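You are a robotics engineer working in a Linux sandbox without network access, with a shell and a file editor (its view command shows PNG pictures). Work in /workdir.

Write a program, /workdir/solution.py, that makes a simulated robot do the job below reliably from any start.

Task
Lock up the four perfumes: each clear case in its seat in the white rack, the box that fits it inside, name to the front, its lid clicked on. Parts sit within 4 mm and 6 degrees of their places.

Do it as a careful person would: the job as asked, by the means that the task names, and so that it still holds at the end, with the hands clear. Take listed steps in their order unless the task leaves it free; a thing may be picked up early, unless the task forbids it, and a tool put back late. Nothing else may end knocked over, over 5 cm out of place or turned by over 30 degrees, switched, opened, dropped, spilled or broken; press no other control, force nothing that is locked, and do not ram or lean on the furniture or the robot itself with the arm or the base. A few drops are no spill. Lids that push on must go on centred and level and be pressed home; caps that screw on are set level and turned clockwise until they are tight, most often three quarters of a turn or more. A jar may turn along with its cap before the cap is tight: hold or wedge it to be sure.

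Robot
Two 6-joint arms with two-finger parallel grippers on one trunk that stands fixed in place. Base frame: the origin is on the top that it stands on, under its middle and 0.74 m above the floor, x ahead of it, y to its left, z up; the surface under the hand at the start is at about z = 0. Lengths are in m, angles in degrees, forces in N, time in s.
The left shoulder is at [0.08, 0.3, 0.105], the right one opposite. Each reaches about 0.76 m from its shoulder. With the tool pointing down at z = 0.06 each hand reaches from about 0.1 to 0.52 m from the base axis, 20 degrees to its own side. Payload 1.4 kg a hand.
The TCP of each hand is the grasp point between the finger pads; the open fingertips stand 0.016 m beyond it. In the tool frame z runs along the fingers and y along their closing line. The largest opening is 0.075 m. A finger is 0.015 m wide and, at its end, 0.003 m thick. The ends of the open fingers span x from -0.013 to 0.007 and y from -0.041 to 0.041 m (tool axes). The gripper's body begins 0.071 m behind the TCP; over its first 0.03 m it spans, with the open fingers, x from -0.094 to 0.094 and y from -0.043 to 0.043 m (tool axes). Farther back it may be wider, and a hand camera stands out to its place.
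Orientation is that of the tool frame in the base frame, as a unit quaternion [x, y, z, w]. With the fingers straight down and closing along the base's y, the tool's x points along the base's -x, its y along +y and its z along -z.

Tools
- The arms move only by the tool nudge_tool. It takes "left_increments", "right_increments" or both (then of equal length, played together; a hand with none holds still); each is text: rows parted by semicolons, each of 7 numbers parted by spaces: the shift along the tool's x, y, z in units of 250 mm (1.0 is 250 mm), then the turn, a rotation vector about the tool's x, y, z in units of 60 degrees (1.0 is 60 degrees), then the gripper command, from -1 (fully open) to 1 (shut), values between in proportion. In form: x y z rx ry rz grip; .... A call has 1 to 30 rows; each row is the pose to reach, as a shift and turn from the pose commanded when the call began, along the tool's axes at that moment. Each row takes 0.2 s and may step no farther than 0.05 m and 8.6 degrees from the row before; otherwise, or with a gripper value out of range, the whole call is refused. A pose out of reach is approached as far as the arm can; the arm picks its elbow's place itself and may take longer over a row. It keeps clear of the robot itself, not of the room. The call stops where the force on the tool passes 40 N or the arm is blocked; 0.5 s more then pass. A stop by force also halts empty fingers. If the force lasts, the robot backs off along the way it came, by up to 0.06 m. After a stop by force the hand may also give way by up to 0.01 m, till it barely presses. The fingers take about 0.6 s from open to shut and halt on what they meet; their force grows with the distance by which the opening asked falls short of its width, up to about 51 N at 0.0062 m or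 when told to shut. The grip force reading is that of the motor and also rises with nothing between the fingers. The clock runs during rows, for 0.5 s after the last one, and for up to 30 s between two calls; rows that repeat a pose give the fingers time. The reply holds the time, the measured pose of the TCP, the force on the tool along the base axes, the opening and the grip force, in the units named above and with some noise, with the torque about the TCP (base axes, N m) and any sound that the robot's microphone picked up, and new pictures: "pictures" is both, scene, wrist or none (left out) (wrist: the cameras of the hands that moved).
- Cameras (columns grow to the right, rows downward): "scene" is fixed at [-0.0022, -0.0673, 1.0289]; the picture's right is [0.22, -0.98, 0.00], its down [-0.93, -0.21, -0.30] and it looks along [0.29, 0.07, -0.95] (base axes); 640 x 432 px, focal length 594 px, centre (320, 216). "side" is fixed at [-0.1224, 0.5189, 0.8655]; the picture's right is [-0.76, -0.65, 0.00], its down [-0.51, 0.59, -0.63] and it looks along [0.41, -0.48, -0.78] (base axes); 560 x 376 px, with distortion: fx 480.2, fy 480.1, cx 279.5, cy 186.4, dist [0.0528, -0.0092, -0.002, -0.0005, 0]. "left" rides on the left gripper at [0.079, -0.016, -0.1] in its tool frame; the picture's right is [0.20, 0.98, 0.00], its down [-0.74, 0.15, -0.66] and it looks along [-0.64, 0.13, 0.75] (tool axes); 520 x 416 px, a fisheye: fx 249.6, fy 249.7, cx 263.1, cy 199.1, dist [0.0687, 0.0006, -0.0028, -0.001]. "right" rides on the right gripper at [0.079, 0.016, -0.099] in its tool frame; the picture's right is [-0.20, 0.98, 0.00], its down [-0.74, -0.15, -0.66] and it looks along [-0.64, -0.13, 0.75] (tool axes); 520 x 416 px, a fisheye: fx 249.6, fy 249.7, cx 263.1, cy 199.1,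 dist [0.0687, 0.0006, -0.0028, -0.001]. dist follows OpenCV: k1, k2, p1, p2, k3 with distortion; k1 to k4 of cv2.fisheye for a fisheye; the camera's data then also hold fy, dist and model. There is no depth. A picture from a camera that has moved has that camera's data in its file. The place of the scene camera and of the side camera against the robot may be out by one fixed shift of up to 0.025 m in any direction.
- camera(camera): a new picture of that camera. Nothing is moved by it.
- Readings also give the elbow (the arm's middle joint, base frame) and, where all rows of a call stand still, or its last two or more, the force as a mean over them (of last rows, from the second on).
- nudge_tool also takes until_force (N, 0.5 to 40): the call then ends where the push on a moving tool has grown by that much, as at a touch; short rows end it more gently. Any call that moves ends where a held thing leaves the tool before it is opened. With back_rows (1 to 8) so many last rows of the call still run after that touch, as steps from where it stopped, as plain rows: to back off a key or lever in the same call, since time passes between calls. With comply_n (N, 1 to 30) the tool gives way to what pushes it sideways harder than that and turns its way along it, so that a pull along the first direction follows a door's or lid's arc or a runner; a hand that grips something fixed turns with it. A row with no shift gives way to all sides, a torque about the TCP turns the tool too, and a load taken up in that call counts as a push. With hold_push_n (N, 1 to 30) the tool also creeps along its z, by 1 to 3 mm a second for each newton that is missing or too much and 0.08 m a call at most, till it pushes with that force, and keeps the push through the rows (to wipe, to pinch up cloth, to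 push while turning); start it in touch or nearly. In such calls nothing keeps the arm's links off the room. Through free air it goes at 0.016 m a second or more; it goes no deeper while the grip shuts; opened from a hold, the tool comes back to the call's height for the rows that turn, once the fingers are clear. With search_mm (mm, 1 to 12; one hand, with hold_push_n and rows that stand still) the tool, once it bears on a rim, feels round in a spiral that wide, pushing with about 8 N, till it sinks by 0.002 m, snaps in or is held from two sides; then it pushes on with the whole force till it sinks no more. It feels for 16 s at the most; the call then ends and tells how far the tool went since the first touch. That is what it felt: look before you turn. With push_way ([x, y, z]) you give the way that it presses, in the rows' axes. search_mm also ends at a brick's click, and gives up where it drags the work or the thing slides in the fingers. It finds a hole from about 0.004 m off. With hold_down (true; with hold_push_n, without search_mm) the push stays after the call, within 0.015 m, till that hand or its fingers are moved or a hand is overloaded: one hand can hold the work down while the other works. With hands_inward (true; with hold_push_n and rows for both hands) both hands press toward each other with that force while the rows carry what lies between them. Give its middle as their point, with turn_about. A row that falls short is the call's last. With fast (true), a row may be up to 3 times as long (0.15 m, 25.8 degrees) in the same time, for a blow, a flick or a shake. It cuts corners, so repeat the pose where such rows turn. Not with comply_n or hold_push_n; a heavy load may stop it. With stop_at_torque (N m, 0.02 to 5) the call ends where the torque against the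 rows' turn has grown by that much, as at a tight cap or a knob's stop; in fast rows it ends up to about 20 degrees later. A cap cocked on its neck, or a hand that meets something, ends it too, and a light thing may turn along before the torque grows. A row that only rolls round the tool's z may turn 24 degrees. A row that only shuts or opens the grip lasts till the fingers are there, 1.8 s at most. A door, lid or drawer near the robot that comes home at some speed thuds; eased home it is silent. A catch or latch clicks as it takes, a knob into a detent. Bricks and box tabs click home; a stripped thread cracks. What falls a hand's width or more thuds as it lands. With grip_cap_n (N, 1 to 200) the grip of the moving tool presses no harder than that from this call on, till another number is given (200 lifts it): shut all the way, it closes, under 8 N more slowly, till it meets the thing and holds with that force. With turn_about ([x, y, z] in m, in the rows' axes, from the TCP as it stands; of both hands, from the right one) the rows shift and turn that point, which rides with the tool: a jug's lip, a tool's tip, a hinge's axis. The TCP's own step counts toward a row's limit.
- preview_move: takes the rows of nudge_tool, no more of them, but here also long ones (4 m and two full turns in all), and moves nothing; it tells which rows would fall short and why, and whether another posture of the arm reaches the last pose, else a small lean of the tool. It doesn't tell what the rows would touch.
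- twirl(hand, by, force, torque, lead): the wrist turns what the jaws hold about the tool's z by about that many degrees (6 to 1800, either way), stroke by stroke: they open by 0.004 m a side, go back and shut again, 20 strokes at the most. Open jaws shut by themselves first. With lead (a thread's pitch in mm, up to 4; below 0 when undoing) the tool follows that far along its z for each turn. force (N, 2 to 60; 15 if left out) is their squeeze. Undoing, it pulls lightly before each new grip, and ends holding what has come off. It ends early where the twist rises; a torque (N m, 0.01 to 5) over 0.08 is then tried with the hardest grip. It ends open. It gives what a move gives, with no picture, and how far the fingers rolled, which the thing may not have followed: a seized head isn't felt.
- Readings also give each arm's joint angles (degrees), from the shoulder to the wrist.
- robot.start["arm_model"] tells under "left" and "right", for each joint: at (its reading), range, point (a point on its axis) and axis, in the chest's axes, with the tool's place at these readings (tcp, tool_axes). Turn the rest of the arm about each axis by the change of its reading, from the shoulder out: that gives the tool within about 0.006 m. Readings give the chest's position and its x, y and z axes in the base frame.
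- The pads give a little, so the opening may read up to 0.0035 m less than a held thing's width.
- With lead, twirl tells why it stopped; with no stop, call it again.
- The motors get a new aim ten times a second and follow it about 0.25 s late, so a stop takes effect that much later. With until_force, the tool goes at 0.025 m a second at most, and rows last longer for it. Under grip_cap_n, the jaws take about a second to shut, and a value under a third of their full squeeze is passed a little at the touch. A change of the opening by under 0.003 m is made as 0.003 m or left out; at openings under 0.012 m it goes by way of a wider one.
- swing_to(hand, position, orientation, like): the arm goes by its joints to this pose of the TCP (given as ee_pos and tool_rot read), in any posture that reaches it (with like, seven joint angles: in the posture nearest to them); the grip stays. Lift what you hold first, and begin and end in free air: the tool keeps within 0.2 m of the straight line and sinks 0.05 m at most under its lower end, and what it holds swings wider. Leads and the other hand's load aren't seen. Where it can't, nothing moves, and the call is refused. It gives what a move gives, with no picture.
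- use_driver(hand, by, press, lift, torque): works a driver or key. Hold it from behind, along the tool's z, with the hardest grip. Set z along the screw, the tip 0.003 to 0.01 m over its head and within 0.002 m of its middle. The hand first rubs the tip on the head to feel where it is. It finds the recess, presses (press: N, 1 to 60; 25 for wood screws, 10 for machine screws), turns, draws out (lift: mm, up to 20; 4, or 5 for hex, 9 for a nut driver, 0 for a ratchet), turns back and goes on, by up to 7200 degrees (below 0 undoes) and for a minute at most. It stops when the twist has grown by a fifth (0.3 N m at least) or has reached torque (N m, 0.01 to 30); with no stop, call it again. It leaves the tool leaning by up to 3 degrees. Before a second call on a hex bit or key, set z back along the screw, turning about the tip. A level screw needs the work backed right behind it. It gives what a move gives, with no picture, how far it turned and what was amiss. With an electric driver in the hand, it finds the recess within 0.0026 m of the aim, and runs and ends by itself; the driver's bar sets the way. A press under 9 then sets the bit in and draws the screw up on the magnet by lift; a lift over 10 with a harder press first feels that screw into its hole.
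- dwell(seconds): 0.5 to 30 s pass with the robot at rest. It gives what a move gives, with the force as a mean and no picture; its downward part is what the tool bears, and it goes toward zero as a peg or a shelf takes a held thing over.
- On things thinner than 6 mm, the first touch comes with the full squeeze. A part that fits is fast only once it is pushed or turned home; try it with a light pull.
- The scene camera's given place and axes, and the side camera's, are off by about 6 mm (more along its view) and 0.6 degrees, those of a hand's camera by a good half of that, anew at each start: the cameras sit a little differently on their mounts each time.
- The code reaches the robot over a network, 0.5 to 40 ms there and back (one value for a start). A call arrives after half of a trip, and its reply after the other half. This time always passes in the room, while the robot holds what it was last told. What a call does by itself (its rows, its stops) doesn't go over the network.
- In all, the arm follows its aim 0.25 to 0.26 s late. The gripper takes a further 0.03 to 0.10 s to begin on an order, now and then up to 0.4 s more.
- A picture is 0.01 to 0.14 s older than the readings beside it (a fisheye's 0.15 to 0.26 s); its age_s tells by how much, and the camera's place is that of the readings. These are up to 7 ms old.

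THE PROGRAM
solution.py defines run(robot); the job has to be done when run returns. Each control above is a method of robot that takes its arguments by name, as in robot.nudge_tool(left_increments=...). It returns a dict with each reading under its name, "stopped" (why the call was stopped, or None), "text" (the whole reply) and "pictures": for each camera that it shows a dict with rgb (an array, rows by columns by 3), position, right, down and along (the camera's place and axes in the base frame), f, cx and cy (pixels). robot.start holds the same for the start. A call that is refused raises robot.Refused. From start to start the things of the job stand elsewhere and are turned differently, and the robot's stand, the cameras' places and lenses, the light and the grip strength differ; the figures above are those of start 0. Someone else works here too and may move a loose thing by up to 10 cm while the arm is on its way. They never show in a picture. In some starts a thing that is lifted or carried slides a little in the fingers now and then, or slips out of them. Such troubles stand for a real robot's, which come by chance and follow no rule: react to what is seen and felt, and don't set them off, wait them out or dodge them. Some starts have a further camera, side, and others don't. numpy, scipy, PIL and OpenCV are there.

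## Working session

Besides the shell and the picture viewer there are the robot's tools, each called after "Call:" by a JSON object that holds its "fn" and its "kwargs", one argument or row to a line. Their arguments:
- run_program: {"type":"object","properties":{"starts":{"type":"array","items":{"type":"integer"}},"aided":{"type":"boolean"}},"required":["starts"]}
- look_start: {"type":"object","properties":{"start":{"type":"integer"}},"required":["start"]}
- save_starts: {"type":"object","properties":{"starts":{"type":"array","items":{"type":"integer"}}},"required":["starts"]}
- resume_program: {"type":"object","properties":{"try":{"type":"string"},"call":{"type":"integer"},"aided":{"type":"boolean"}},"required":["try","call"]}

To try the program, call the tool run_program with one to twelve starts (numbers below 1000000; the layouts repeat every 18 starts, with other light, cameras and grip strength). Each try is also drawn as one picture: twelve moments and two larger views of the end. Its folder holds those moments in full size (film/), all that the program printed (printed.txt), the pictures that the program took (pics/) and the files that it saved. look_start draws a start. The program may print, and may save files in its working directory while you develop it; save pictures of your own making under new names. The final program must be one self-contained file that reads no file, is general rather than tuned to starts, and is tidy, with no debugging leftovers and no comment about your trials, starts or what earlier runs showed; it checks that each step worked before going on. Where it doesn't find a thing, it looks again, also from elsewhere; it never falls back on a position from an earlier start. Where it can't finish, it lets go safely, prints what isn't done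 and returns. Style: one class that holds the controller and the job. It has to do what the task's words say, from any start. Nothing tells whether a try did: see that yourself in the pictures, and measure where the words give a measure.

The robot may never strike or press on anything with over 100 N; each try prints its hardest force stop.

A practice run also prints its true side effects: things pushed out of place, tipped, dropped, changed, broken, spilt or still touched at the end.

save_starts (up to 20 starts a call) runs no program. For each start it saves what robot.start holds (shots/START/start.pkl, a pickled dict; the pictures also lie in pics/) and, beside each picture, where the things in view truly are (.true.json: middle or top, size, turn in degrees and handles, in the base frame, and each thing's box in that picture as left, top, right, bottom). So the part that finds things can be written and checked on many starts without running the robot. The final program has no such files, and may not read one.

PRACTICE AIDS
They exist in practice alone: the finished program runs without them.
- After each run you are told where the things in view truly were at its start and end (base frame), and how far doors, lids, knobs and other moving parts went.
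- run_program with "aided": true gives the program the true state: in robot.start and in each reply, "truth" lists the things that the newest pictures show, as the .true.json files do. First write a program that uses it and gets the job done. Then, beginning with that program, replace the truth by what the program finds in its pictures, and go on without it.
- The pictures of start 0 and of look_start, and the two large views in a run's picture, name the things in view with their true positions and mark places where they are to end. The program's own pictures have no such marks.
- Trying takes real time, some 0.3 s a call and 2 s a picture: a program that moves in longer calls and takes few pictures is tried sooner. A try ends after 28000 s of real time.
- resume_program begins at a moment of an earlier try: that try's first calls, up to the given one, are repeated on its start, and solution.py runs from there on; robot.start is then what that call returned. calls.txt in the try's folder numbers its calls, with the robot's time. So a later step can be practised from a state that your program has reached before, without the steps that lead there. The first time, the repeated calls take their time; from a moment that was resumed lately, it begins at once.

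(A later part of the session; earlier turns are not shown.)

```bash
cd /workdir && cat src/p1.py src/p2.py
```

```text
def near_square(thing):
    return thing.size[0] - thing.size[1] < 0.005


class Trouble(Exception):
    """A step did not work and has to be begun anew."""


class PerfumeLocker:
    STRAY = spread(0.0008, 0.2)

    def __init__(self, robot):
        self.robot = robot
        self.reply = robot.start
        self.random = np.random.default_rng(0)
        self.arms, self.things, self.clicked, self.clutter = {}, {}, False, 0.55
        self.mean, self.slot, self.cov = {}, {}, np.zeros((0, 0))
        for hand in SIDE:
            q = self.readings(hand)
            self.arms[hand] = SimpleNamespace(
                q=q, aim=q.copy(), side=np.zeros(6), opening=OPEN, grip=-1.0, held=None, white=None, centre=0.0,
                lead=np.array([BAND, BAND]) - np.array([0, 0, 0.3, 0.35, 0, 0]) * DEG,
                camera=None)
            self.add_state((hand, 'zero'), np.zeros(6), np.full(6, 2 * DEG))
            self.add_state((hand, 'play'), np.array([0.15, 0, 0, 0.25, 0.25, 0.25]) * DEG, np.full(6, 0.1 * DEG))
            self.add_state((hand, 'base'), np.eye(4), spread(0.01, 0.8))
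            self.add_state((hand, 'mount'), np.eye(4), spread(0.004, 1.5))
            self.add_state((hand, 'stray'), np.eye(4), self.STRAY)
        self.add_thing('rack', 'rack', None, RACK_SIZE)
        self.add_thing('leaflet', 'leaflet', None, LEAFLET_SIZE)
        for kind, sizes in SIZES.items():
            for index, size in enumerate(sizes):
                self.add_thing(f'{SETS[index]} {kind}', kind, index, size)

    def add_thing(self, name, kind, index, size):
        thing = self.things[name] = SimpleNamespace(name=name, kind=kind, index=index, size=np.array(size), parent=None,
                                                    outline=self.outline(kind, size), found=False, done=False)
        middle = shift(0, 0, size[2] / 2)
        thing.sides = np.array([middle @ turn(2, k * np.pi / 2) @ turn(0, over) @ inv(middle) for over in (0, np.pi)
                                for k in range(0, 4, 1 if near_square(thing) else 2)])
        self.add_state(name, np.eye(4), np.zeros(6))

    def readings(self, hand):
        return np.delete(self.reply[hand + '_joint angles'], 2) * DEG

    # ------------------------------------------------------------------ the filter

    def add_state(self, key, value, sigma):
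        n = len(self.cov)
        self.mean[key], self.slot[key] = value, slice(n, n + 6)
        self.cov = np.pad(self.cov, (0, 6))
        self.loosen(key, sigma)

    def loosen(self, key, sigma):
        self.cov[self.slot[key], self.slot[key]] += np.diag(np.square(sigma))

    def scale_error(self, key, factor):
        self.cov[self.slot[key]] *= factor
        self.cov[:, self.slot[key]] *= factor

    def hand_pose(self, hand, q):
        """Where the tool truly is at the readings q."""
        m = self.mean
        true = q + m[hand, 'zero'] - m[hand, 'play'] * self.arms[hand].side
        return m[hand, 'base'] @ chain(hand, true)[-1] @ m[hand, 'mount'] @ m[hand, 'stray']

    def hand_joints(self, hand, pose, side=0):
        """The readings at which the tool truly has this pose, with the gears' play on this side."""
        m = self.mean
        true = joints_for(hand, inv(m[hand, 'base']) @ pose @ inv(m[hand, 'mount'] @ m[hand, 'stray']))
        return true - m[hand, 'zero'] + m[hand, 'play'] * side

    def pose(self, name):
        if name is None:
            return np.eye(4)
        if name in SIDE:
            return self.hand_pose(name, self.arms[name].q)
        return self.pose(self.things[name].parent) @ self.mean[name]

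    def sensitivity(self, name):
        """How the pose of a hand or thing, in its own axes, depends on the filter's errors."""
        J = np.zeros((6, len(self.cov)))
        if name in SIDE:
            arm, stray = self.arms[name], self.mean[name, 'stray']
            joints = adjoint(inv(self.mean[name, 'mount'] @ stray)) @ jacobian(name, arm.q + self.mean[name, 'zero'])
            J[:, self.slot[name, 'base']] = adjoint(inv(self.pose(name)) @ self.mean[name, 'base'])
            J[:, self.slot[name, 'zero']] = joints
            J[:, self.slot[name, 'play']] = -joints * arm.side
            J[:, self.slot[name, 'mount']] = adjoint(inv(stray))
            J[:, self.slot[name, 'stray']] = np.eye(6)
        elif name is not None:
            J = adjoint(inv(self.mean[name])) @ self.sensitivity(self.things[name].parent)
            J[:, self.slot[name]] += np.eye(6)
        return J

    def relative(self, base, name):
        """The pose of one thing in the frame of another, and its sensitivity."""
        T = inv(self.pose(base)) @ self.pose(name)
        return T, self.sensitivity(name) - adjoint(inv(T)) @ self.sensitivity(base)

    def correct(self, J, residual):
        """Takes in measurements that have been scaled to unit noise."""
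        gain = np.linalg.solve(J @ self.cov @ J.T + np.eye(len(J)), J @ self.cov).T
        keep = np.eye(len(self.cov)) - gain @ J
        self.cov = keep @ self.cov @ keep.T + gain @ gain.T
        step = gain @ residual
        for key, value in self.mean.items():
            d = step[self.slot[key]]
            self.mean[key] = value + d if value.ndim == 1 else value @ from_twist(d)

    def constrain(self, name, pose, sigma):
        """Takes in that a thing has this pose in its parent's frame."""
        J = np.zeros((6, len(self.cov)))
        J[:, self.slot[name]] = np.diag(1 / sigma)
        self.correct(J, to_twist(inv(self.mean[name]) @ pose) / sigma)

    def attach(self, name, parent):
        """From now on the thing rides on this hand or thing (None is the table)."""
        F = np.eye(len(self.cov))
        pose, F[self.slot[name]] = self.relative(parent, name)
        self.mean[name], self.things[name].parent = pose, parent
        self.cov = F @ self.cov @ F.T

    def reset(self, name, parent, pose, sigma):
        """Forgets what was known of a thing and begins with this guess."""
        self.mean[name], self.things[name].parent, self.things[name].found = pose, parent, True
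        self.things[name].marks = np.zeros(len(self.things[name].sides))
        self.scale_error(name, 0)
        self.loosen(name, sigma)

    def relabel(self, thing, change):
        """Turns a thing's frame to another of its sides."""
        F = np.eye(len(self.cov))
        F[self.slot[thing.name], self.slot[thing.name]] = adjoint(inv(change))
        self.mean[thing.name], self.cov = self.mean[thing.name] @ change, F @ self.cov @ F.T
        thing.sides = inv(change) @ thing.sides

    def arm_moved(self, hand, path):
        """Follows the gears' play along a path of readings and lets the stray error drift."""
        arm, key, travel = self.arms[hand], (hand, 'stray'), 0
        start = arm.q
        for q in path:
            arm.side = np.clip(arm.side + (q - arm.q) / (0.3 * DEG), -1, 1)
            travel += np.abs(q - arm.q).max()
            arm.q = q
        keep = np.exp(-np.abs(arm.q - start).max() / 0.4 - min(travel, 0.03))
        self.mean[key] = from_twist(keep * to_twist(self.mean[key]))
        self.scale_error(key, keep)
        self.loosen(key, self.STRAY * np.sqrt(1 - keep ** 2))

    # ------------------------------------------------------------------ pictures and edges

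    @staticmethod
    def outline(kind, size):
        """Points on a thing's edges.

        An edge is a CORNER between the faces with the normals a and b, or else a STEP or a LINE
        on the face with the normal a, with b across it, toward the side that is less like the thing.
        """
        (w, d, h), (x, y, z), edges = size, np.eye(3), []

        def rectangle(middle, u, v, style, normal, sign=1):
            for p, q in ((u, v), (-u, v), (v, u), (-v, u)):
                edges.append((middle + p - q, middle + p + q, style, normal, sign * unit(p)))

        if kind == 'rack':
            rectangle(h * z, w / 2 * x, d / 2 * y, STEP, z)
            rectangle(-d / 2 * y + (h / 2 + 0.0008) * z, STRIP[0] / 2 * x, STRIP[1] / 2 * z, STEP, -y, -1)
            del edges[3]
            for seat, case in zip(SEATS, SIZES['case']):
                for style, out, up in ((CORNER, SEAT_ROOM + CHAMFER, h), (STEP, SEAT_ROOM, h - CHAMFER)):
                    rectangle(seat * x + up * z, (case[0] / 2 + out) * x, (case[1] / 2 + out) * y, style, z, -1)
                    edges[-4:] = [(*e[:3], z, unit(z + e[4])) if style == CORNER else (*e[:3], unit(z + e[4]), unit(e[4] - z))
                                  for e in edges[-4:]]
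        elif kind == 'leaflet':
            up, normal, foot = np.array([0, 0.5, 0.866]), np.array([0, -0.866, 0.5]), np.array([0, -d / 2, 0.002])
            edges += [(foot + s * up - 0.2 * x, foot + s * up + 0.2 * x, LINE, normal, up) for s in (0.009, 0.138, 0.268)]
            edges += [(foot + s * x + 0.01 * up, foot + s * x + 0.268 * up, LINE, normal, x) for s in (-0.203, -0.068, 0.068, 0.203)]
        else:
            if kind == 'case':
                rectangle(RINGS[0] * z, w / 2 * x, d / 2 * y, LINE, 0 * z)
                rectangle((h - RINGS[1]) * z, w / 2 * x, d / 2 * y, LINE, 0 * z)
            else:
                rectangle(0 * z, w / 2 * x, d / 2 * y, CORNER, -z)
            rectangle(h * z, w / 2 * x, d / 2 * y, CORNER, z)
            edges += [(a * w / 2 * x + b * d / 2 * y, a * w / 2 * x + b * d / 2 * y + h * z, CORNER, a * x, b * y)
                      for a in (-1, 1) for b in (-1, 1)]
        rows = []
        for k, (start, end, style, a, b) in enumerate(edges):
            length = np.linalg.norm(end - start)
            count = max(3, int(length / {'rack': 0.006, 'leaflet': 0.012}.get(kind, 0.004)))
            rows += [(start + (end - start) * s / length, unit(end - start), style, a, b, k)
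                     for s in np.linspace(0.003, length - 0.003, count)]
        if kind == 'lid':
            for k, angle in enumerate(np.arange(12) * 30 * DEG):
                out = np.array([np.cos(angle), np.sin(angle), 0])
                rows.append((h * z + DOT * out, np.cross(z, out), STEP, z, -out, len(edges) + k // 3))
        return SimpleNamespace(**dict(zip(('points', 'along', 'style', 'a', 'b', 'edge'), map(np.array, zip(*rows)))))

    @staticmethod
    def project(picture, points):
        """Pixels of points in the camera's frame."""
        lens = picture.lens
        radius = np.hypot(points[..., 0], points[..., 1]) + 1e-9
        angle = np.minimum(np.arctan2(radius, points[..., 2]), 1.5)
        k, square = [float(v) for v in lens['dist']], angle * angle
        scale = angle * (1 + square * (k[0] + square * (k[1] + square * (k[2] + square * k[3])))) / radius
        return np.stack([lens['f'] * points[..., 0] * scale + lens['cx'], lens['fy'] * points[..., 1] * scale + lens['cy']], -1)

    @staticmethod
    def lookup(image, pixels):
        """The nearest pixels' values; outside the picture, those of its border."""
        return image[np.clip(pixels[..., 1] + 0.5, 0, image.shape[0] - 1).astype(np.int32),
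                     np.clip(pixels[..., 0] + 0.5, 0, image.shape[1] - 1).astype(np.int32)]

    def picture(self, hand):
        """A new picture of the hand's camera, with its colours balanced and the gripper masked out."""
        arm, data = self.arms[hand], self.robot.camera(camera=hand)['pictures'][hand]
        if arm.camera is None:
            axes = Rotation.from_matrix(np.array([data['right'], data['down'], data['along']]).T)
            arm.camera = inv(chain(hand, arm.q)[-1]) @ frame(axes.as_matrix(), data['position'])
        rgb = data['rgb'].astype(np.float32)
        picture = SimpleNamespace(hand=hand, lens=data, q=arm.q, side=arm.side, cues={}, used=set())
        logs = np.log(rgb[::3, ::3] + 10)
        level = np.percentile(logs[..., 1], 90)
        chroma = (logs - logs[..., 1:2])[logs[..., 1] > level - 0.4]
        arm.white = np.median(chroma, 0) if arm.white is None else arm.white
        for _ in range(4):
            near = np.linalg.norm(chroma - arm.white, axis=1)
            arm.white = np.median(chroma[near <= max(0.07, np.percentile(near, 5))], 0)
        picture.rgb = ((rgb + 10) / np.exp(level + arm.white)).astype(np.float32)
        picture.free = self.free_pixels(picture)
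        return picture

    def free_pixels(self, picture):
        """Where the picture shows neither the gripper nor the lens's rim."""
        arm, lens = self.arms[picture.hand], picture.lens
        rows, columns = np.indices(picture.rgb.shape[:2])
        gripper = np.zeros(rows.shape, np.uint8)
        points = self.hand_points(self.reply[picture.hand + '_grip_width'])
        fingers = points[points[:, 3] == 0, :3]
        for part in (fingers[fingers[:, 1] > 0], fingers[fingers[:, 1] < 0],
                     box_points((0.09, 0.1, 0.06), (3, 9, 5)) + [-0.045, 0, -0.13]):
            cv2.fillConvexPoly(gripper, cv2.convexHull(self.project(picture, apply(inv(arm.camera), part)).astype(np.int32)), 1)
        dark = cv2.blur(picture.rgb.max(2), (3, 3)) < 0.55
        hidden = (cv2.dilate(gripper, np.ones((21, 21))) > 0) & dark | (cv2.erode(gripper, np.ones((15, 15))) > 0)
        hidden |= np.hypot(columns - lens['cx'], rows - lens['cy']) > 288
        hidden[[0, -1]] = hidden[:, [0, -1]] = True
        return cv2.dilate(hidden.astype(np.uint8), np.ones((7, 7))) == 0

    @staticmethod
    def cue(picture, thing):
        """How much each pixel looks like the thing: about 1 on it and 0 on the table."""
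        key = (thing.kind, thing.index if thing.kind == 'box' else None)
        if key not in picture.cues:
            red, green, blue = cv2.split(np.log(cv2.GaussianBlur(picture.rgb, (0, 0), 0.6)))
            if thing.kind == 'case':
                cue = np.clip(((green + blue) / 2 - red) / 0.1, -2, 4) * np.clip((green + 1.5) / 0.5, 0, 1)
            elif thing.kind == 'rack':
                cue = 1 + green / 0.3
            elif thing.kind == 'lid':
                cue = np.clip((-np.maximum(np.maximum(red, green), blue) - 0.3) / 0.6, -0.3, 1.3)
            elif thing.kind == 'leaflet':
                grey = cv2.GaussianBlur(green, (0, 0), 0.5)
                cue = np.clip(cv2.morphologyEx(grey, cv2.MORPH_BLACKHAT, np.ones((7, 7))) / 0.06, 0, 1.5)
            else:
                hue, least, most = BOX_COLOURS[thing.index]
                strength = np.hypot(red - green, blue - green)
                off = np.angle(np.exp(1j * (np.arctan2(blue - green, red - green) - hue * DEG)))
                cue = np.exp(-(off / (30 * DEG)) ** 4) * np.clip(strength / least, 0, 1) * np.clip(4 - 3 * strength / most, 0, 1)
            picture.cues[key] = cue.astype(np.float32)
        return picture.cues[key]

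    def unhidden(self, eye, points, thing):
        """Which points of a thing no other opaque thing hides from the eye (all in the table's frame)."""
        free = np.ones(points.shape[:-1], bool)
        for other in self.things.values():
            if other.found and other is not thing and other.kind in ('rack', 'box', 'lid'):
                T = inv(self.pose(other.name) @ shift(0, 0, other.size[2] / 2))
                start = apply(T, eye[None])[0]
                way, half = apply(T, points) - start + 1e-12, other.size / 2 + 0.001
                a, b = (-half - start) / way, (half - start) / way
                enter, leave = np.minimum(a, b).max(-1), np.maximum(a, b).min(-1)
                free &= ~((enter < leave) & (enter < 1) & (leave > 0))
        return free

    def edges_in_view(self, picture, thing, pose):
        """The thing's edge points that show if it has this pose in the camera's frame."""
        model, camera = thing.outline, self.pose(picture.hand) @ self.arms[picture.hand].camera
        points = apply(pose, model.points)
        pixels = self.project(picture, points)
        sight = unit(inv(pose)[:3, 3] - model.points)
        face_a, face_b = (sight * model.a).sum(1), (sight * model.b).sum(1)
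        corner = model.style == CORNER
        inner = corner & (face_a > 0.15) & (face_b > 0.15) & (thing.kind in ('box', 'lid'))
        shown = np.where(corner, (face_a * face_b < 0) | inner, (face_a > 0.2 * (np.abs(model.a).max(1) > 0.8)) | ~model.a.any(1))
        shown &= self.lookup(picture.free, pixels) & self.unhidden(camera[:3, 3], apply(camera, points), thing)
        slope = np.stack([self.project(picture, points + 1e-5 * axis) - pixels for axis in pose[:3, :3].T], -1) / 1e-5
        along = np.einsum('nij,nj->ni', slope, model.along)
        shown &= np.linalg.norm(along, axis=1) > 0.25 * np.linalg.norm(slope, axis=(1, 2)) / np.sqrt(2)
        normal = unit(along[:, ::-1] * [1, -1])
        gradient = np.einsum('ni,nij->nj', normal, slope)
        outward = np.where((gradient * (model.b + model.a * corner[:, None])).sum(1) < 0, -1, 1)[:, None]
        return SimpleNamespace(
            pixels=pixels[shown], normal=(normal * outward)[shown], inner=inner[shown], index=np.flatnonzero(shown),
            J=(np.c_[gradient, np.cross(model.points, gradient)] * outward)[shown],
            line=model.style[shown] == LINE, edge=model.edge[shown])

    def edge_strength(self, picture, thing, edges, reach):
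        """How well an edge fits at each half pixel across each edge point; 1 is a clear edge."""
        offsets = np.arange(-2 * reach - 5, 2 * reach + 6) / 2
        grid = edges.pixels[:, None] + offsets[:, None] * edges.normal[:, None]
        along, image = edges.normal[:, None, ::-1] * [1, -1], np.dstack([self.cue(picture, thing), picture.rgb])
        profile = np.mean([cv2.remap(image, (grid + s * along).astype(np.float32), None, cv2.INTER_CUBIC,
                                     borderMode=cv2.BORDER_REPLICATE) for s in (-2, -1, 0, 1, 2)], 0)
        cue, rgb, middle = profile[..., 0], profile[..., 1:], profile[:, 5:-5, 0]
        fall = cue[:, 3:-7] - cue[:, 7:-3]
        if thing.kind in ('case', 'leaflet'):
            ridge = middle - (cue[:, :-10] + cue[:, 10:]) / 2
            darker = np.log(np.maximum(rgb[:, 7:-3, 1], 0.02) / np.maximum(rgb[:, 3:-7, 1], 0.02))
            step = np.clip(fall / 0.2, -1, 2) * 0.6 + np.clip(darker / 0.08, -0.5, 2) * 0.5
            strength = np.where(edges.line[:, None], ridge / 0.3, step)
        else:
            change = np.linalg.norm(rgb[:, 3:-7] - rgb[:, 7:-3], axis=2) / (0.1 + rgb.mean((1, 2)))[:, None] / 0.15
            strength = change * np.where(edges.inner[:, None], 0.7, np.where(fall > -0.02, 1, 0.3 * (thing.kind == 'box')))
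        return np.maximum(strength, 0) * self.lookup(picture.free, grid[:, 5:-5])

    def search_step(self, strength, J, mean, cov):
        """The twist, drawn from the given spread, that lays the most edge points on edges."""
        weight, table = np.linalg.inv(cov), np.minimum(strength, 1.3).astype(np.float32) ** 0.7
        table -= 0.7 * cv2.blur(table, (25, 1))
        centre, scatter, rows = np.zeros(6), cov, np.arange(len(J))
        for _ in range(9):
            width = np.sqrt(np.einsum('ij,jk,ik', J, scatter, J) / len(J))
            smooth = cv2.GaussianBlur(cv2.dilate(table, np.ones((1, 2 * int(0.4 * width) + 1))), (0, 1), max(0.5, 0.3 * width))
            tries = centre + self.random.standard_normal((700, 6)) @ np.linalg.cholesky(scatter + 1e-14 * np.eye(6)).T
            columns = np.clip(2 * tries @ J.T + table.shape[1] / 2, 0, table.shape[1] - 1).astype(int)
            score = 100 * smooth[rows, columns].mean(1) - 0.7 * (((tries - mean) @ weight) * (tries - mean)).sum(1)
            best = tries[np.argsort(-score)[:35]]
            centre, scatter = best.mean(0), 0.9 * np.cov(best.T) + 0.2 * scatter
        return best[:5].mean(0)

    def fit(self, picture, thing, guess, cov):
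        """Fits a thing's edges, from a guess of its pose in the camera's frame and that guess's covariance."""
        pose, limit = guess, 40
        for stage in range(6):
            edges = self.edges_in_view(picture, thing, pose)
            if (~edges.inner).sum() < 12:
                return None
            J, back = edges.J, to_twist(inv(pose) @ guess)
            reach = int(np.clip(3 * np.sqrt(np.einsum('ij,jk,ik', J, cov, J) / len(J)), 3, limit))
            strength = self.edge_strength(picture, thing, edges, reach)
            if reach > 3:
                near = np.linalg.inv(np.linalg.inv(cov) + J.T @ J / len(J) / limit ** 2 * 4)
                pose = pose @ from_twist(self.search_step(strength, J, back, near if stage else cov))
                limit = max(3, reach // 3)
                continue
            offsets, rows = np.arange(-6, 7) / 2, np.arange(len(J))
            k = np.clip((strength * np.exp(-offsets ** 2 / 10)).argmax(1), 1, 11)
            k = np.clip(k + np.argmax([strength[rows, k + i] for i in (-1, 0, 1)], 0) - 1, 1, 11)
            before, peak, after = (strength[rows, k + i] for i in (-1, 0, 1))
            found = offsets[k] + 0.5 * np.clip(0.5 * (before - after) / np.minimum(before - 2 * peak + after, -1e-6), -1, 1)
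            clear, step = np.clip(peak, 0, 1) ** 2 * (peak > 0.3), np.zeros(6)
            for _ in range(6):
                share = clear / (1 + ((found - J @ step) / 0.7) ** 2) ** 2
                weight = share / (0.35 ** 2 + np.bincount(edges.edge, share)[edges.edge] * 0.25 ** 2)
                information = J.T @ (J * weight[:, None])
                step = np.linalg.solve(information + np.linalg.inv(cov), J.T @ (weight * found) + np.linalg.solve(cov, back))
            pose, limit = pose @ from_twist(step), 3
            if stage > 0 and np.abs(J @ step).mean() < 0.15 or stage == 5:
                break
        error = found - J @ step
        matched = ((np.abs(error) < 1) & (peak > 0.4))[~edges.inner]
        return SimpleNamespace(pose=pose, information=information, pull=J.T @ (weight * error), edges=edges, error=error,
                               weight=share, quality=matched.mean(), count=len(matched), peak=peak)

    def measure(self, picture, thing, slack):
        """Fits a thing near where it is expected; slack is how far it may have moved unseen."""
        hand, mount = picture.hand, self.arms[picture.hand].camera
        pose, J = self.relative(hand, thing.name)
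        cov = J @ self.cov @ J.T + np.diag(slack ** 2 + spread(0.0005, 0.3) ** 2)
        return self.fit(picture, thing, inv(mount) @ pose, cov)

    def evidence(self, picture, thing, fit):
        """A fit as measurements for the filter."""
        pose, J = self.relative(picture.hand, thing.name)
        scale = spread(0.001, 1)
        values, vectors = np.linalg.eigh(fit.information * np.outer(scale, scale))
        values, vectors = values[values > 1e-3], vectors[:, values > 1e-3]
        offset = to_twist(inv(pose) @ self.arms[picture.hand].camera @ fit.pose) / scale
        residual = vectors.T @ offset + vectors.T @ (fit.pull * scale) / values
        weight = 1 / np.sqrt(1 / values + 0.1 ** 2)
        return weight[:, None] * (vectors.T / scale) @ J, weight * residual
```

```bash
cd /workdir && cat src/p2b.py src/p3.py
```

```text
    # ------------------------------------------------------------------ finding things

    def recall(self, picture):
        """Sets the filter's arm to where it was when the picture was taken."""
        self.arm_moved(picture.hand, [picture.q])
        self.arms[picture.hand].side = picture.side

    def camera_pose(self, picture):
        return self.hand_pose(picture.hand, picture.q) @ self.arms[picture.hand].camera

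    def convincing(self, thing, fit):
        return fit is not None and fit.count >= 20 and fit.quality >= (0.6 if thing.kind == 'case' else 0.7) + 4 / fit.count

    def track(self, picture, slack=None):
        """Updates the filter from all known things in a picture and returns their fits.

        slack maps the names of things that may have shifted to how far.
        """
        slack, fits, first = slack or {}, {}, True
        camera = inv(self.camera_pose(picture))
        things = [t for t in self.things.values() if t.found and t.kind != 'leaflet' and t.name not in picture.used]
        rank = {t.name: len(self.edges_in_view(picture, t, camera @ self.pose(t.name)).J) * (0.4 if t.kind == 'case' else 1)
                for t in things}
        for thing in sorted(things, key=lambda t: (t.name in slack, t.parent in SIDE, -rank[t.name])):
            fit = fits[thing.name] = self.measure(picture, thing, slack.get(thing.name, spread([0.001, 0.001, 0], [0, 0, 1])))
            if not self.convincing(thing, fit):
                continue
            if self.surprise(picture, thing, fit) > 4:
                if first and thing.parent not in SIDE:
                    self.loosen((picture.hand, 'stray'), 2 * self.STRAY)
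                self.loosen(thing.name, slack.get(thing.name, spread([0.001, 0.001, 0], [0, 0, 1])))
            self.correct(*self.evidence(picture, thing, fit))
            picture.used.add(thing.name)
            if thing.kind == 'box':
                thing.marks += [self.mark_score(thing, picture, fit.pose @ side) for side in thing.sides]
            first = False
        return fits

    def surprise(self, picture, thing, fit):
        """How far a fit lies from what the filter expects, in standard deviations."""
        J, residual = self.evidence(picture, thing, fit)
        return np.sqrt(residual @ np.linalg.solve(J @ self.cov @ J.T + np.eye(len(J)), residual))

    def contrast(self, thing, poses, pictures, width):
        """For each pose, how much more the pictures look like the thing just inside its outline than outside."""
        model = thing.outline
        k = np.arange(len(model.points))[::max(1, len(model.points) // 70)]
        corner, line = model.style[k] == CORNER, model.style[k] == LINE
        out = width * (model.b[k] + model.a[k] * corner[:, None])
        probes = np.vstack([model.points[k] - out * ~line[:, None], model.points[k] + out * (1 + line[:, None] / 2),
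                            model.points[k] - 1.5 * out]).astype(np.float32)
        total, count = np.zeros(len(poses)), np.zeros(len(poses))
        for picture in pictures:
            camera = self.camera_pose(picture)
            local = (inv(camera) @ poses).astype(np.float32)
            sight = inv(local)[:, None, :3, 3] - model.points[k]
            face_a, face_b = (sight * model.a[k]).sum(-1), (sight * model.b[k]).sum(-1)
            inside, outside, beyond = np.split(self.project(picture, apply(local, probes)), 3, 1)
            shown = np.where(corner, face_a * face_b < 0, face_a >= 0) & self.lookup(picture.free, inside) & self.lookup(picture.free, outside)
            cue = cv2.GaussianBlur(self.cue(picture, thing), (0, 0), 1)
            around = self.lookup(cue, outside)
            step = self.lookup(cue, inside) - np.where(line, (around + self.lookup(cue, beyond)) / 2, around)
            weight = shown * np.clip(0.35 / np.linalg.norm(local[:, :3, 3], axis=1), 0, 1)[:, None] ** 2
            scale = np.where(line, 0.2, 0.35 if thing.kind == 'case' else 0.6)
            total += (np.clip(step / scale, -0.5, 1) * weight).sum(1)
            count += weight.sum(1)
        return total / (count + 0.15 * len(k))

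    def candidates(self, thing, pictures, area, rest, count):
        """The best places (score, pose) for a thing that rests in the given way within an area (x, x, y, y)."""
        x, y = np.meshgrid(np.arange(*area[:2], 0.006), np.arange(*area[2:], 0.006))
        middle = rest @ [0, 0, thing.size[2] / 2, 1]
        if thing.kind in SIZES:
            yaws, core = np.arange(0, 180, 10) * DEG, 0.6 * thing.size.min()
            core = box_points((core, core, 1.2 * middle[2]), (2, 2, 2)) + [0, 0, 0.4 * middle[2]]
            votes, seen = np.zeros((2, *x.shape))
            for picture in pictures:
                pixels = self.project(picture, apply(inv(self.camera_pose(picture)) @ shift(x, y, 0), core))
                free = self.lookup(picture.free, pixels)
                votes += (free * np.clip(self.lookup(cv2.blur(self.cue(picture, thing), (3, 3)), pixels) / 0.4, 0, 1)).mean(-1)
                seen += free.mean(-1)
            share = cv2.GaussianBlur(votes / (seen + 0.3), (0, 0), 1.5)
            for *place, size in STAND:
                share[box_distance(np.dstack([x, y, 0 * x]), shift(*place, 0), size) < 0.015] = 0
            peak = np.where(share > 0.3, share / np.maximum(cv2.dilate(share, np.ones((7, 7))), 0.3) + 0.3 * share, 0).ravel()
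            keep = np.argsort(-peak)[:min(450, (peak > 0.9).sum())]
            x, y = x.ravel()[keep], y.ravel()[keep]
        else:
            x, y, yaws = x.ravel(), y.ravel(), np.arange(-108, -71, 2.5) * DEG
        centred = shift(-middle[0], -middle[1], 0) @ rest
        poses = (shift(x, y, 0)[:, None] @ turn(2, yaws) @ centred).reshape(-1, 4, 4)
        if not len(poses):
            return []
        scores = np.concatenate([self.contrast(thing, poses[k:k + 2000], pictures, 0.004) for k in range(0, len(poses), 2000)])
        found = []
        for _ in range(count):
            pose = poses[scores.argmax()]
            scores[np.linalg.norm(poses[:, :2, 3] - pose[:2, 3], axis=1) < 0.02] = -1
            for size in (1, 0.4):
                dx, dy, angle = self.random.normal(0, size, (3, 120)) * [[0.002], [0.002], [(yaws[1] - yaws[0]) / 2]]
                near = pose @ inv(centred) @ shift(dx, dy, 0) @ turn(2, angle) @ centred
                fine = self.contrast(thing, near, pictures, 0.0025)
                pose = near[fine.argmax()]
            found.append((fine.max(), pose))
        return sorted(found, key=lambda f: -f[0])

    def find_rack(self, pictures):
        """Finds the rack in one of a hand's pictures, which also shows that arm's main errors."""
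        rack = self.things['rack']
        for picture in pictures:
            self.recall(picture)
            _, J = self.relative(picture.hand, None)
            fits = []
            for _, pose in self.candidates(rack, [picture], (0.27, 0.48, -0.15, 0.16), np.eye(4), 4):
                camera = adjoint(inv(pose)) @ J
                cov = 0.2 * camera @ self.cov @ camera.T + np.diag(spread(0.004, 1.5) ** 2)
                fits.append(self.fit(picture, rack, inv(self.camera_pose(picture)) @ pose, cov))
            fit = max(filter(None, fits), key=lambda f: f.quality, default=None)
            if fit is not None and fit.count > 180 and fit.quality > 0.8:
                if not rack.found:
                    seen = self.camera_pose(picture) @ fit.pose
                    self.reset('rack', None, shift(*seen[:2, 3], 0) @ turn(2, np.arctan2(seen[1, 0], seen[0, 0])),
                               spread([0.05, 0.05, 0], [0, 0, 10]))
                self.correct(*self.evidence(picture, rack, fit))
                picture.used.add('rack')
                return True
        return False

    def overlap(self, thing, pose, other, other_pose):
        return box_distance(apply(pose, box_points(thing.size, (5, 4, 5))), other_pose, other.size).min() < -0.006

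    def find(self, things, pictures, area, rests=(np.eye(4),)):
        """Looks for loose things of one kind, each in a place of its own."""
        for thing in things:
            thing.found = False
        placed = [t for t in self.things.values() if t.found and t.kind != 'leaflet']
        choices = [(0, [])]
        for thing in things:
            options = [(score, pose) for rest in rests for score, pose in self.candidates(thing, pictures, area, rest, 4)
                       if score > 0.3 and not any(self.overlap(thing, pose, t, self.pose(t.name)) for t in placed)]
            choices += [(total + score, chosen + [(thing, pose)]) for total, chosen in choices for score, pose in options
                        if not any(self.overlap(thing, pose, *other) for other in chosen)]
            choices = sorted(choices, key=lambda c: -c[0])[:30]
        for thing, pose in choices[0][1]:
            self.reset(thing.name, None, pose, np.zeros(6))
            self.unsettle(thing.name, 0.003, 3)
            for picture in pictures:
                picture.used.discard(thing.name)
        self.dbg=choices[:3]

    def unsettle(self, name, distance, degrees):
        """The thing may have slid and turned on the table by this much."""
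        axes = adjoint(frame(self.pose(name)[:3, :3].T, 0)) * spread([distance, distance, 0], [0, 0, degrees])
        self.cov[self.slot[name], self.slot[name]] += axes @ axes.T

    def mark_score(self, box, picture, pose):
        """How well the disc on a box's front and the label on its back show, if it has this pose in the camera's frame."""
        (w, d, h), score, camera = box.size, 0, self.camera_pose(picture)
        for half, (low, high) in enumerate(((DISC * h - 0.22 * w, DISC * h + 0.22 * w), np.multiply(LABEL, h))):
            face = pose @ turn(2, half * np.pi) @ shift(0, -d / 2, 0)
            across, up = np.meshgrid(np.array([-0.4, -0.36, -0.12, -0.04, 0.04, 0.12, 0.36, 0.4]) * w, np.arange(low, high, 0.002))
            points = apply(face, np.dstack([across, 0 * up, up]))
            pixels = self.project(picture, points)
            colours, view = self.lookup(picture.rgb, pixels), unit(points.mean((0, 1))) @ face[:3, 1]
            middle = np.log(colours[:, 2:6].mean(1))
            change = np.minimum(*(np.linalg.norm(middle - np.log(flank.mean(1)), axis=1) for flank in (colours[:, :2], colours[:, 6:])))
            shown = self.lookup(picture.free, pixels) & self.unhidden(camera[:3, 3], apply(camera, points), box)
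            marked = (change ** 2 / (change ** 2 + (0.65 * BOX_COLOURS[box.index][1]) ** 2) - 0.4) * shown.all(1)
            score += marked.sum() / 5 * np.clip((view - 0.15) / 0.4, 0, 1) * min(0.3 / np.linalg.norm(face[:3, 3]), 1)
        return score

    def orient(self, box):
        """Turns a box's frame to match its print. Returns how sure that is; 1 is a clear view of the front."""
        scores = box.marks + 0.3 * (self.pose(box.name) @ box.sides)[:, 2, 2]
        self.relabel(box, box.sides[scores.argmax()])
        self.dbg=scores
        return np.diff(np.sort(scores))[-1]

    def read_survey(self, pictures):
        """Finds everything in pictures from all over the table."""
        for hand in SIDE:
            if not self.find_rack([p for p in pictures if p.hand == hand]):
                return
        for kind, hands, area in (('rack', SIDE, None), ('lid', SIDE, (0.06, 0.42, -0.42, 0.42)),
                                  ('box', ['right'], (0.1, 0.66, -0.52, 0)), ('case', ['left'], (0.1, 0.66, 0, 0.56))):
            missing = [t for t in self.things.values() if t.kind == kind and not t.found]
            self.find(missing, [p for p in pictures if p.hand in hands], area)
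            for picture in pictures:
                self.recall(picture)
                self.track(picture)
        x, y = self.pose('rack')[:2, 3]
        score, pose = self.candidates(self.things['leaflet'], pictures[:2] + pictures[6:8], (x + 0.16, x + 0.28, y - 0.1, y + 0.13), np.eye(4), 2)[0]
        self.reset('leaflet', None, pose, np.zeros(6))
        self.dbg=score

    # ------------------------------------------------------------------ planning

    @staticmethod
    def hand_points(opening):
        """Points on the hand with the radius to keep round each, in tool axes."""
        points = [(0.079, 0, -0.1, 0.024), (0.04, 0, -0.125, 0.012), (0, 0, -0.125, 0.012),
                  (-0.044, 0, -0.125, 0.036), (-0.044, 0, -0.165, 0.04)]
        for s in (-1, 1):
            for z, back, thick in ((0.016, -0.007, 0.003), (0, -0.014, 0.007), (-0.016, -0.024, 0.012),
                                   (-0.033, -0.035, 0.017), (-0.052, -0.048, 0.023), (-0.071, -0.09, 0.023)):
                points += [(x, s * (opening / 2 + y), z, 0) for x in (0.007, back) for y in (0, thick)]
            points += [(x, s * 0.032, -0.085, 0.014) for x in (-0.082, -0.056, -0.03, -0.005)]
        points += [(x, 0, -0.085, 0.014) for x in (-0.082, -0.044, -0.005)]
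        return np.array(points)

    def arm_points(self, hand, q):
        """Points along the arm's links with their radii."""
        frames = chain(hand, q + self.mean[hand, 'zero'])
        local = ((1, [(0, 0, 0.09), (0, 0, 0.18), (0, 0, 0.264)], 0.05),
                 (2, [(0.07, 0, 0.06), (0.13, 0, 0.06), (0.19, 0, 0.06), (0.245, 0, 0.06)], 0.042),
                 (3, [(0.074, 0, 0), (0.074, 0, 0.04)], 0.042))
        points = np.concatenate([apply(self.mean[hand, 'base'] @ frames[k], np.array(p)) for k, p, _ in local], -2)
        return points, np.concatenate([np.full(len(p), radius) for _, p, radius in local])

    def obstacles(self, hand, ignore=()):
        """Blocks (pose, size) that the hand must not touch."""
        blocks = [(shift(0, 0, -1), (4, 4, 1))] + [(shift(x, y, 0), size) for x, y, size in STAND]
        other = 'left' if hand == 'right' else 'right'
        points, radii = self.arm_points(other, self.arms[other].q)
        blocks += [(shift(*(p - [0, 0, r])), (2 * r,) * 3) for p, r in zip(points, radii)]
        blocks.append((self.pose(other) @ shift(0.005, 0, -0.2), (0.2, 0.13, 0.22)))
        rack = self.pose('rack')[:3, 3] if self.things['rack'].found else np.array([0.33, 0.09, 0])
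        blocks.append((shift(0.4, rack[1] - 1.02, 0), (2, 1, 1)))
        blocks.append((shift(1.19, 0, 0), (1, 3, 1)))
        blocks.append((shift(0.4, self.clutter + 0.5, 0), (2, 1, 0.11)))
        blocks.append((shift(0.96, self.clutter + 0.5, 0), (1, 1, 0.28)))
        for t in self.things.values():
            if t.found and t.name not in ignore and t.parent != hand:
                if t.kind == 'leaflet':
                    board = self.pose(t.name) @ shift(0, -t.size[1] / 2, 0) @ turn(0, -30 * DEG) @ shift(0, 0.05, 0)
                    blocks.append((board, (t.size[0], 0.1, 0.3)))
                else:
                    blocks.append((self.pose(t.name), t.size))
        return blocks

    def clearance(self, hand, poses, opening, blocks, held=None):
        """For each tool pose, the least gap between the arm and the blocks.

        held gives the points of a thing in the hand, in tool axes.
        """
        local = self.hand_points(opening)
        if held is not None:
            local = np.vstack([local, np.pad(held, ((0, 0), (0, 1)))])
        links, link_radii = self.arm_points(hand, self.hand_joints(hand, poses))
        gap = np.full(poses.shape[:-2], 0.05)
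        for points, radii in ((apply(poses, local[:, :3]), local[:, 3]), (links[..., 2:, :], link_radii[2:])):
            flat = points.reshape(-1, 3)
            middle, reach = (flat.max(0) + flat.min(0)) / 2, np.linalg.norm(np.ptp(flat, axis=0)) / 2
            for T, size in blocks:
                if box_distance(middle, T, size) < reach + 0.1:
                    gap = np.minimum(gap, (box_distance(points, T, size) - radii).min(-1))
        return gap

    def held_points(self, hand):
        name = self.arms[hand].held
        return None if name is None else apply(self.mean[name], box_points(self.things[name].size, (4, 3, 5)))

    @staticmethod
    def strain(q):
        """A cost for postures near the joints' limits; infinite where there is no room left."""
        room = np.minimum(q - LOW, HIGH - q) / DEG - [2, 2, 2, 3.5, 12, 3.5]
        cost = (np.clip(1 - room / [10, 10, 25, 6, 30, 8], 0, None) ** 2).sum(-1) * 2
        return np.where(room.min(-1) < 0, np.inf, cost + 0.05 * ((q - PARK)[..., 4:] ** 2).sum(-1))

    def grasps(self, thing):
        """All ways to hold a thing: the tool's poses in its frame, and what marks each of them."""
        sink, axes, rows = {'case': 0.008, 'box': 0.004, 'lid': 0.005}[thing.kind], np.eye(3), []
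        for closing in np.flatnonzero(thing.size < 0.0725):
            for face in (a for a in range(3) if a != closing):
                for out in (axes[face], -axes[face]):
                    point = [0, 0, thing.size[2] / 2] + out * (thing.size[face] / 2 - sink)
                    for y in (axes[closing], -axes[closing]):
                        square = frame(np.c_[np.cross(y, -out), y, -out], point)
                        rows += [(square, tilt * DEG, thing.size[closing], out[2] > 0) for tilt in range(-50, 61, 5)]
        square, tilt, width, top = (np.array(column) for column in zip(*rows))
        pose = square @ turn(1, -tilt)
        body = self.hand_points(OPEN)
        body = body[body[:, 3] > 0]
        free = (box_distance(apply(pose, body[:, :3]), np.eye(4), thing.size) - body[:, 3]).min(-1) > 0.008
        cost = 3 * (width > 0.066) + 2 * (width > 0.07) + 0.3 * (width > 0.05)
        return [SimpleNamespace(square=square[k], pose=pose[k], tilt=tilt[k], width=width[k], top=top[k], cost=cost[k])
                for k in np.flatnonzero(free)]

    @staticmethod
    def stations(poses, rise):
        """For tool poses at a thing: these, the poses drawn back from it, and those lifted with it."""
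        return np.stack([poses, poses @ shift(0, 0, -0.045), shift(0, 0, rise) @ poses])

    def reach_cost(self, hand, poses, rise):
        stations = self.stations(poses, rise)
        return self.strain(self.hand_joints(hand, stations)).max(0) + np.where(poses[..., 2, 2] > -0.3, np.inf, 0)

    def station_cost(self, hand, poses, widths, rise, blocks):
        """The cost of taking or leaving a thing with each of these tool poses."""
        cost = self.reach_cost(hand, poses, rise)
        for width in set(widths):
            k = np.flatnonzero(np.isfinite(cost) & (widths == width))
            if len(k):
                stations = self.stations(poses[k], rise)
                gap = self.clearance(hand, stations, min(width + 0.012, OPEN), blocks).min(0)
                body = self.clearance(hand, stations @ shift(0, 0, 0), 0.02, blocks[1:]).min(0)
                cost[k] += np.where(gap < 0.002, np.inf, 3 * np.clip(1 - gap / 0.012, 0, 1) ** 2
                                    + 2 * np.clip(1 - body / 0.02, 0, 1) ** 2)
        return cost

    def goal(self, thing):
        """What a thing goes into or onto, its pose there, and how far it travels once it has entered."""
        case = f'{SETS[thing.index]} case'
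        height = self.things[case].size[2]
        if thing.kind == 'case':
            return 'rack', shift(SEATS[thing.index], 0, SEAT_FLOOR), RACK_SIZE[2] - SEAT_FLOOR
        if thing.kind == 'box':
            return case, shift(0, 0, CASE_FLOOR), height - CASE_FLOOR
        return case, shift(0, 0, height - LID_OVERLAP), self.things[f'{SETS[thing.index]} box'].size[2] + CASE_FLOOR - height + LID_OVERLAP

    def goal_options(self, hand, thing, grasps):
        """For each grasp, the cost of putting the thing in its place, and the half turn to do it with."""
        parent, pose, depth = self.goal(thing)
        held, widths = np.array([g.pose for g in grasps]), np.array([g.width for g in grasps])
        top, tilt = np.array([g.top for g in grasps]), np.array([g.tilt for g in grasps])
        own = [f'{SETS[thing.index]} {kind}' for kind in SIZES]
        blocks = self.obstacles(hand, own)
        foot = apply(inv(held), np.zeros((1, 3)))[:, 0, 0] + 0.02 * np.cos(tilt)
        sight = 1.5 * np.clip((foot - 0.07) / 0.015, 0, None) ** 2 + 0.5 * ((tilt - 20 * DEG) / (20 * DEG)) ** 2
        costs = np.full((2, len(grasps)), np.inf)
        for half in (0,) if thing.kind == 'box' else (0, 1):
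            target = self.pose(parent) @ pose @ turn(2, half * np.pi)
            costs[half, top] = self.station_cost(hand, target @ held[top], widths[top], depth + 0.02, blocks)
        return costs.min(0) + sight, costs.argmin(0)

    def pick_options(self, hand, thing, grasps):
        """For each grasp, the cost of picking the thing up where it is, and the tool's pose for that."""
        leans = np.array([0, 6, -6, 12, -12, 18, -18]) * DEG
        tilt, widths = np.array([g.tilt for g in grasps]), np.array([g.width for g in grasps])
        poses = self.pose(thing.name) @ np.array([g.square for g in grasps]) @ turn(0, leans)[:, None] @ turn(1, -tilt)
        blocks, costs = self.obstacles(hand, [thing.name]), np.full(poses.shape[:2], np.inf)
        for k, lean in enumerate(leans):
            left = (costs.min(0) > 2) & (widths + 0.1 * abs(lean) < OPEN)
            costs[k, left] = self.station_cost(hand, poses[k, left], widths[left], 0.03, blocks) + abs(lean) / (4 * DEG)
        cost = costs.min(0) + np.array([g.cost for g in grasps]) + 0.2 * ((tilt - 15 * DEG) / (25 * DEG)) ** 2
        return cost, poses[costs.argmin(0), np.arange(len(grasps))]

    def free_spots(self, thing, blocks):
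        """Places on the table with room for the thing to stand."""
        x, y = np.meshgrid(np.arange(0.12, 0.5, 0.03), np.arange(-0.39, 0.42, 0.03))
        spots = np.c_[x.ravel(), y.ravel(), np.full(x.size, 0.01)]
        room = np.min([box_distance(spots, T, size) for T, size in blocks[1:]], 0) - np.hypot(*thing.size[:2]) / 2
        return spots[room > 0.02, :2], room[room > 0.02]

    def plan(self, thing):
        """The next pick and place for a thing: to its goal, or to a spot where it can be gripped anew."""
        grasps = self.grasps(thing)
        picks = {hand: self.pick_options(hand, thing, grasps) for hand in SIDE}
        goals = {hand: self.goal_options(hand, thing, grasps) for hand in SIDE}

        def option(hand, k, cost, spot=None):
            return SimpleNamespace(hand=hand, grasp=grasps[k], pick=picks[hand][1][k], half=goals[hand][1][k],
                                   cost=cost, spot=spot)

        totals = {hand: picks[hand][0] + goals[hand][0] for hand in SIDE}
        best = min((option(hand, total.argmin(), total.min()) for hand, total in totals.items()), key=lambda o: o.cost)
        regrip = 2.5
        if best.cost < regrip + 1:
            return best
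        held, widths = np.array([g.pose for g in grasps]), np.array([g.width for g in grasps])
        blocks = {hand: self.obstacles(hand, [thing.name]) for hand in SIDE}
        spots, room = self.free_spots(thing, [b for b in blocks['left'] if b[0][2, 3] < 0.05])
        k = self.random.integers(len(spots), size=500)
        stands = shift(spots[k, 0], spots[k, 1], 0) @ turn(2, self.random.uniform(-np.pi, np.pi, len(k)))
        base = regrip + np.clip(1 - room[k] / 0.06, 0, 1)
        extra = np.array([g.cost + 0.2 * ((g.tilt - 15 * DEG) / (25 * DEG)) ** 2 for g in grasps])
        legs = [{hand: picks[hand][0] for hand in SIDE}, {hand: goals[hand][0] + extra for hand in SIDE}]
        legs = [{hand: (np.argsort(c)[:30], c) for hand, c in leg.items() if np.isfinite(c).any()} for leg in legs]
        if not all(legs):
            return best
        bound = base + sum(np.min([(self.reach_cost(hand, stands[:, None] @ held[k], 0.03) + c[k]).min(1)
                                   for hand, (k, c) in leg.items()], 0) for leg in legs)
        for s in np.argsort(bound)[:25]:
            if bound[s] >= best.cost:
                break
            first, second = (min((cost, hand, j) for hand, (k, c) in leg.items() for j, cost in
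                                 zip(k, self.station_cost(hand, stands[s] @ held[k], widths[k], 0.03, blocks[hand]) + c[k]))
                             for leg in legs)
            if base[s] + first[0] + second[0] < best.cost:
                best = option(first[1], first[2], base[s] + first[0] + second[0], stands[s])
        return best

    def route(self, hand, end, ignore=()):
        """A free path in the joints from where the arm is to the readings end."""
        arm = self.arms[hand]
        start, blocks, held = arm.q, self.obstacles(hand, ignore), self.held_points(hand)
        ends = self.hand_pose(hand, np.array([start, end]))
        end_gaps = self.clearance(hand, ends, arm.opening, blocks, held)

        def lack(path):
            q = np.vstack([np.linspace(a, b, int(np.abs(b - a).max() / 0.05) + 2) for a, b in zip(path, path[1:])])
            poses = self.hand_pose(hand, q)
            away = np.linalg.norm(poses[:, None, :3, 3] - ends[:, :3, 3], axis=-1)
            wanted = np.minimum((end_gaps - 0.002 + 0.2 * away).min(1), 0.02)
            return (wanted - self.clearance(hand, poses, arm.opening, blocks, held)).max()

        def raised(q, share):
            return q + share * (PARK - q) * [0, 1, 1, 1, 0.5, 0]

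        paths = [np.array([start, end])]
        for a, b in ((0.12, 0.12), (0.3, 0.12), (0.12, 0.3), (0.3, 0.3), (0.5, 0.5), (0.8, 0.8)):
            paths.append(np.array([start, raised(start, a), raised(end, b), end]))
        for _ in range(60):
            vias = [raised(q, self.random.uniform(0.05, 0.8)) + self.random.normal(0, 0.12, 6) for q in (start, end)]
            paths.append(np.array([start, *np.clip(vias, LOW + 0.07, HIGH - 0.07), end]))
        lacks = []
        for path in paths:
            lacks.append(lack(path))
            if lacks[-1] <= 0:
                return path
        if min(lacks) > 0.008:
            raise Trouble('no free path')
        return paths[np.argmin(lacks)]
```

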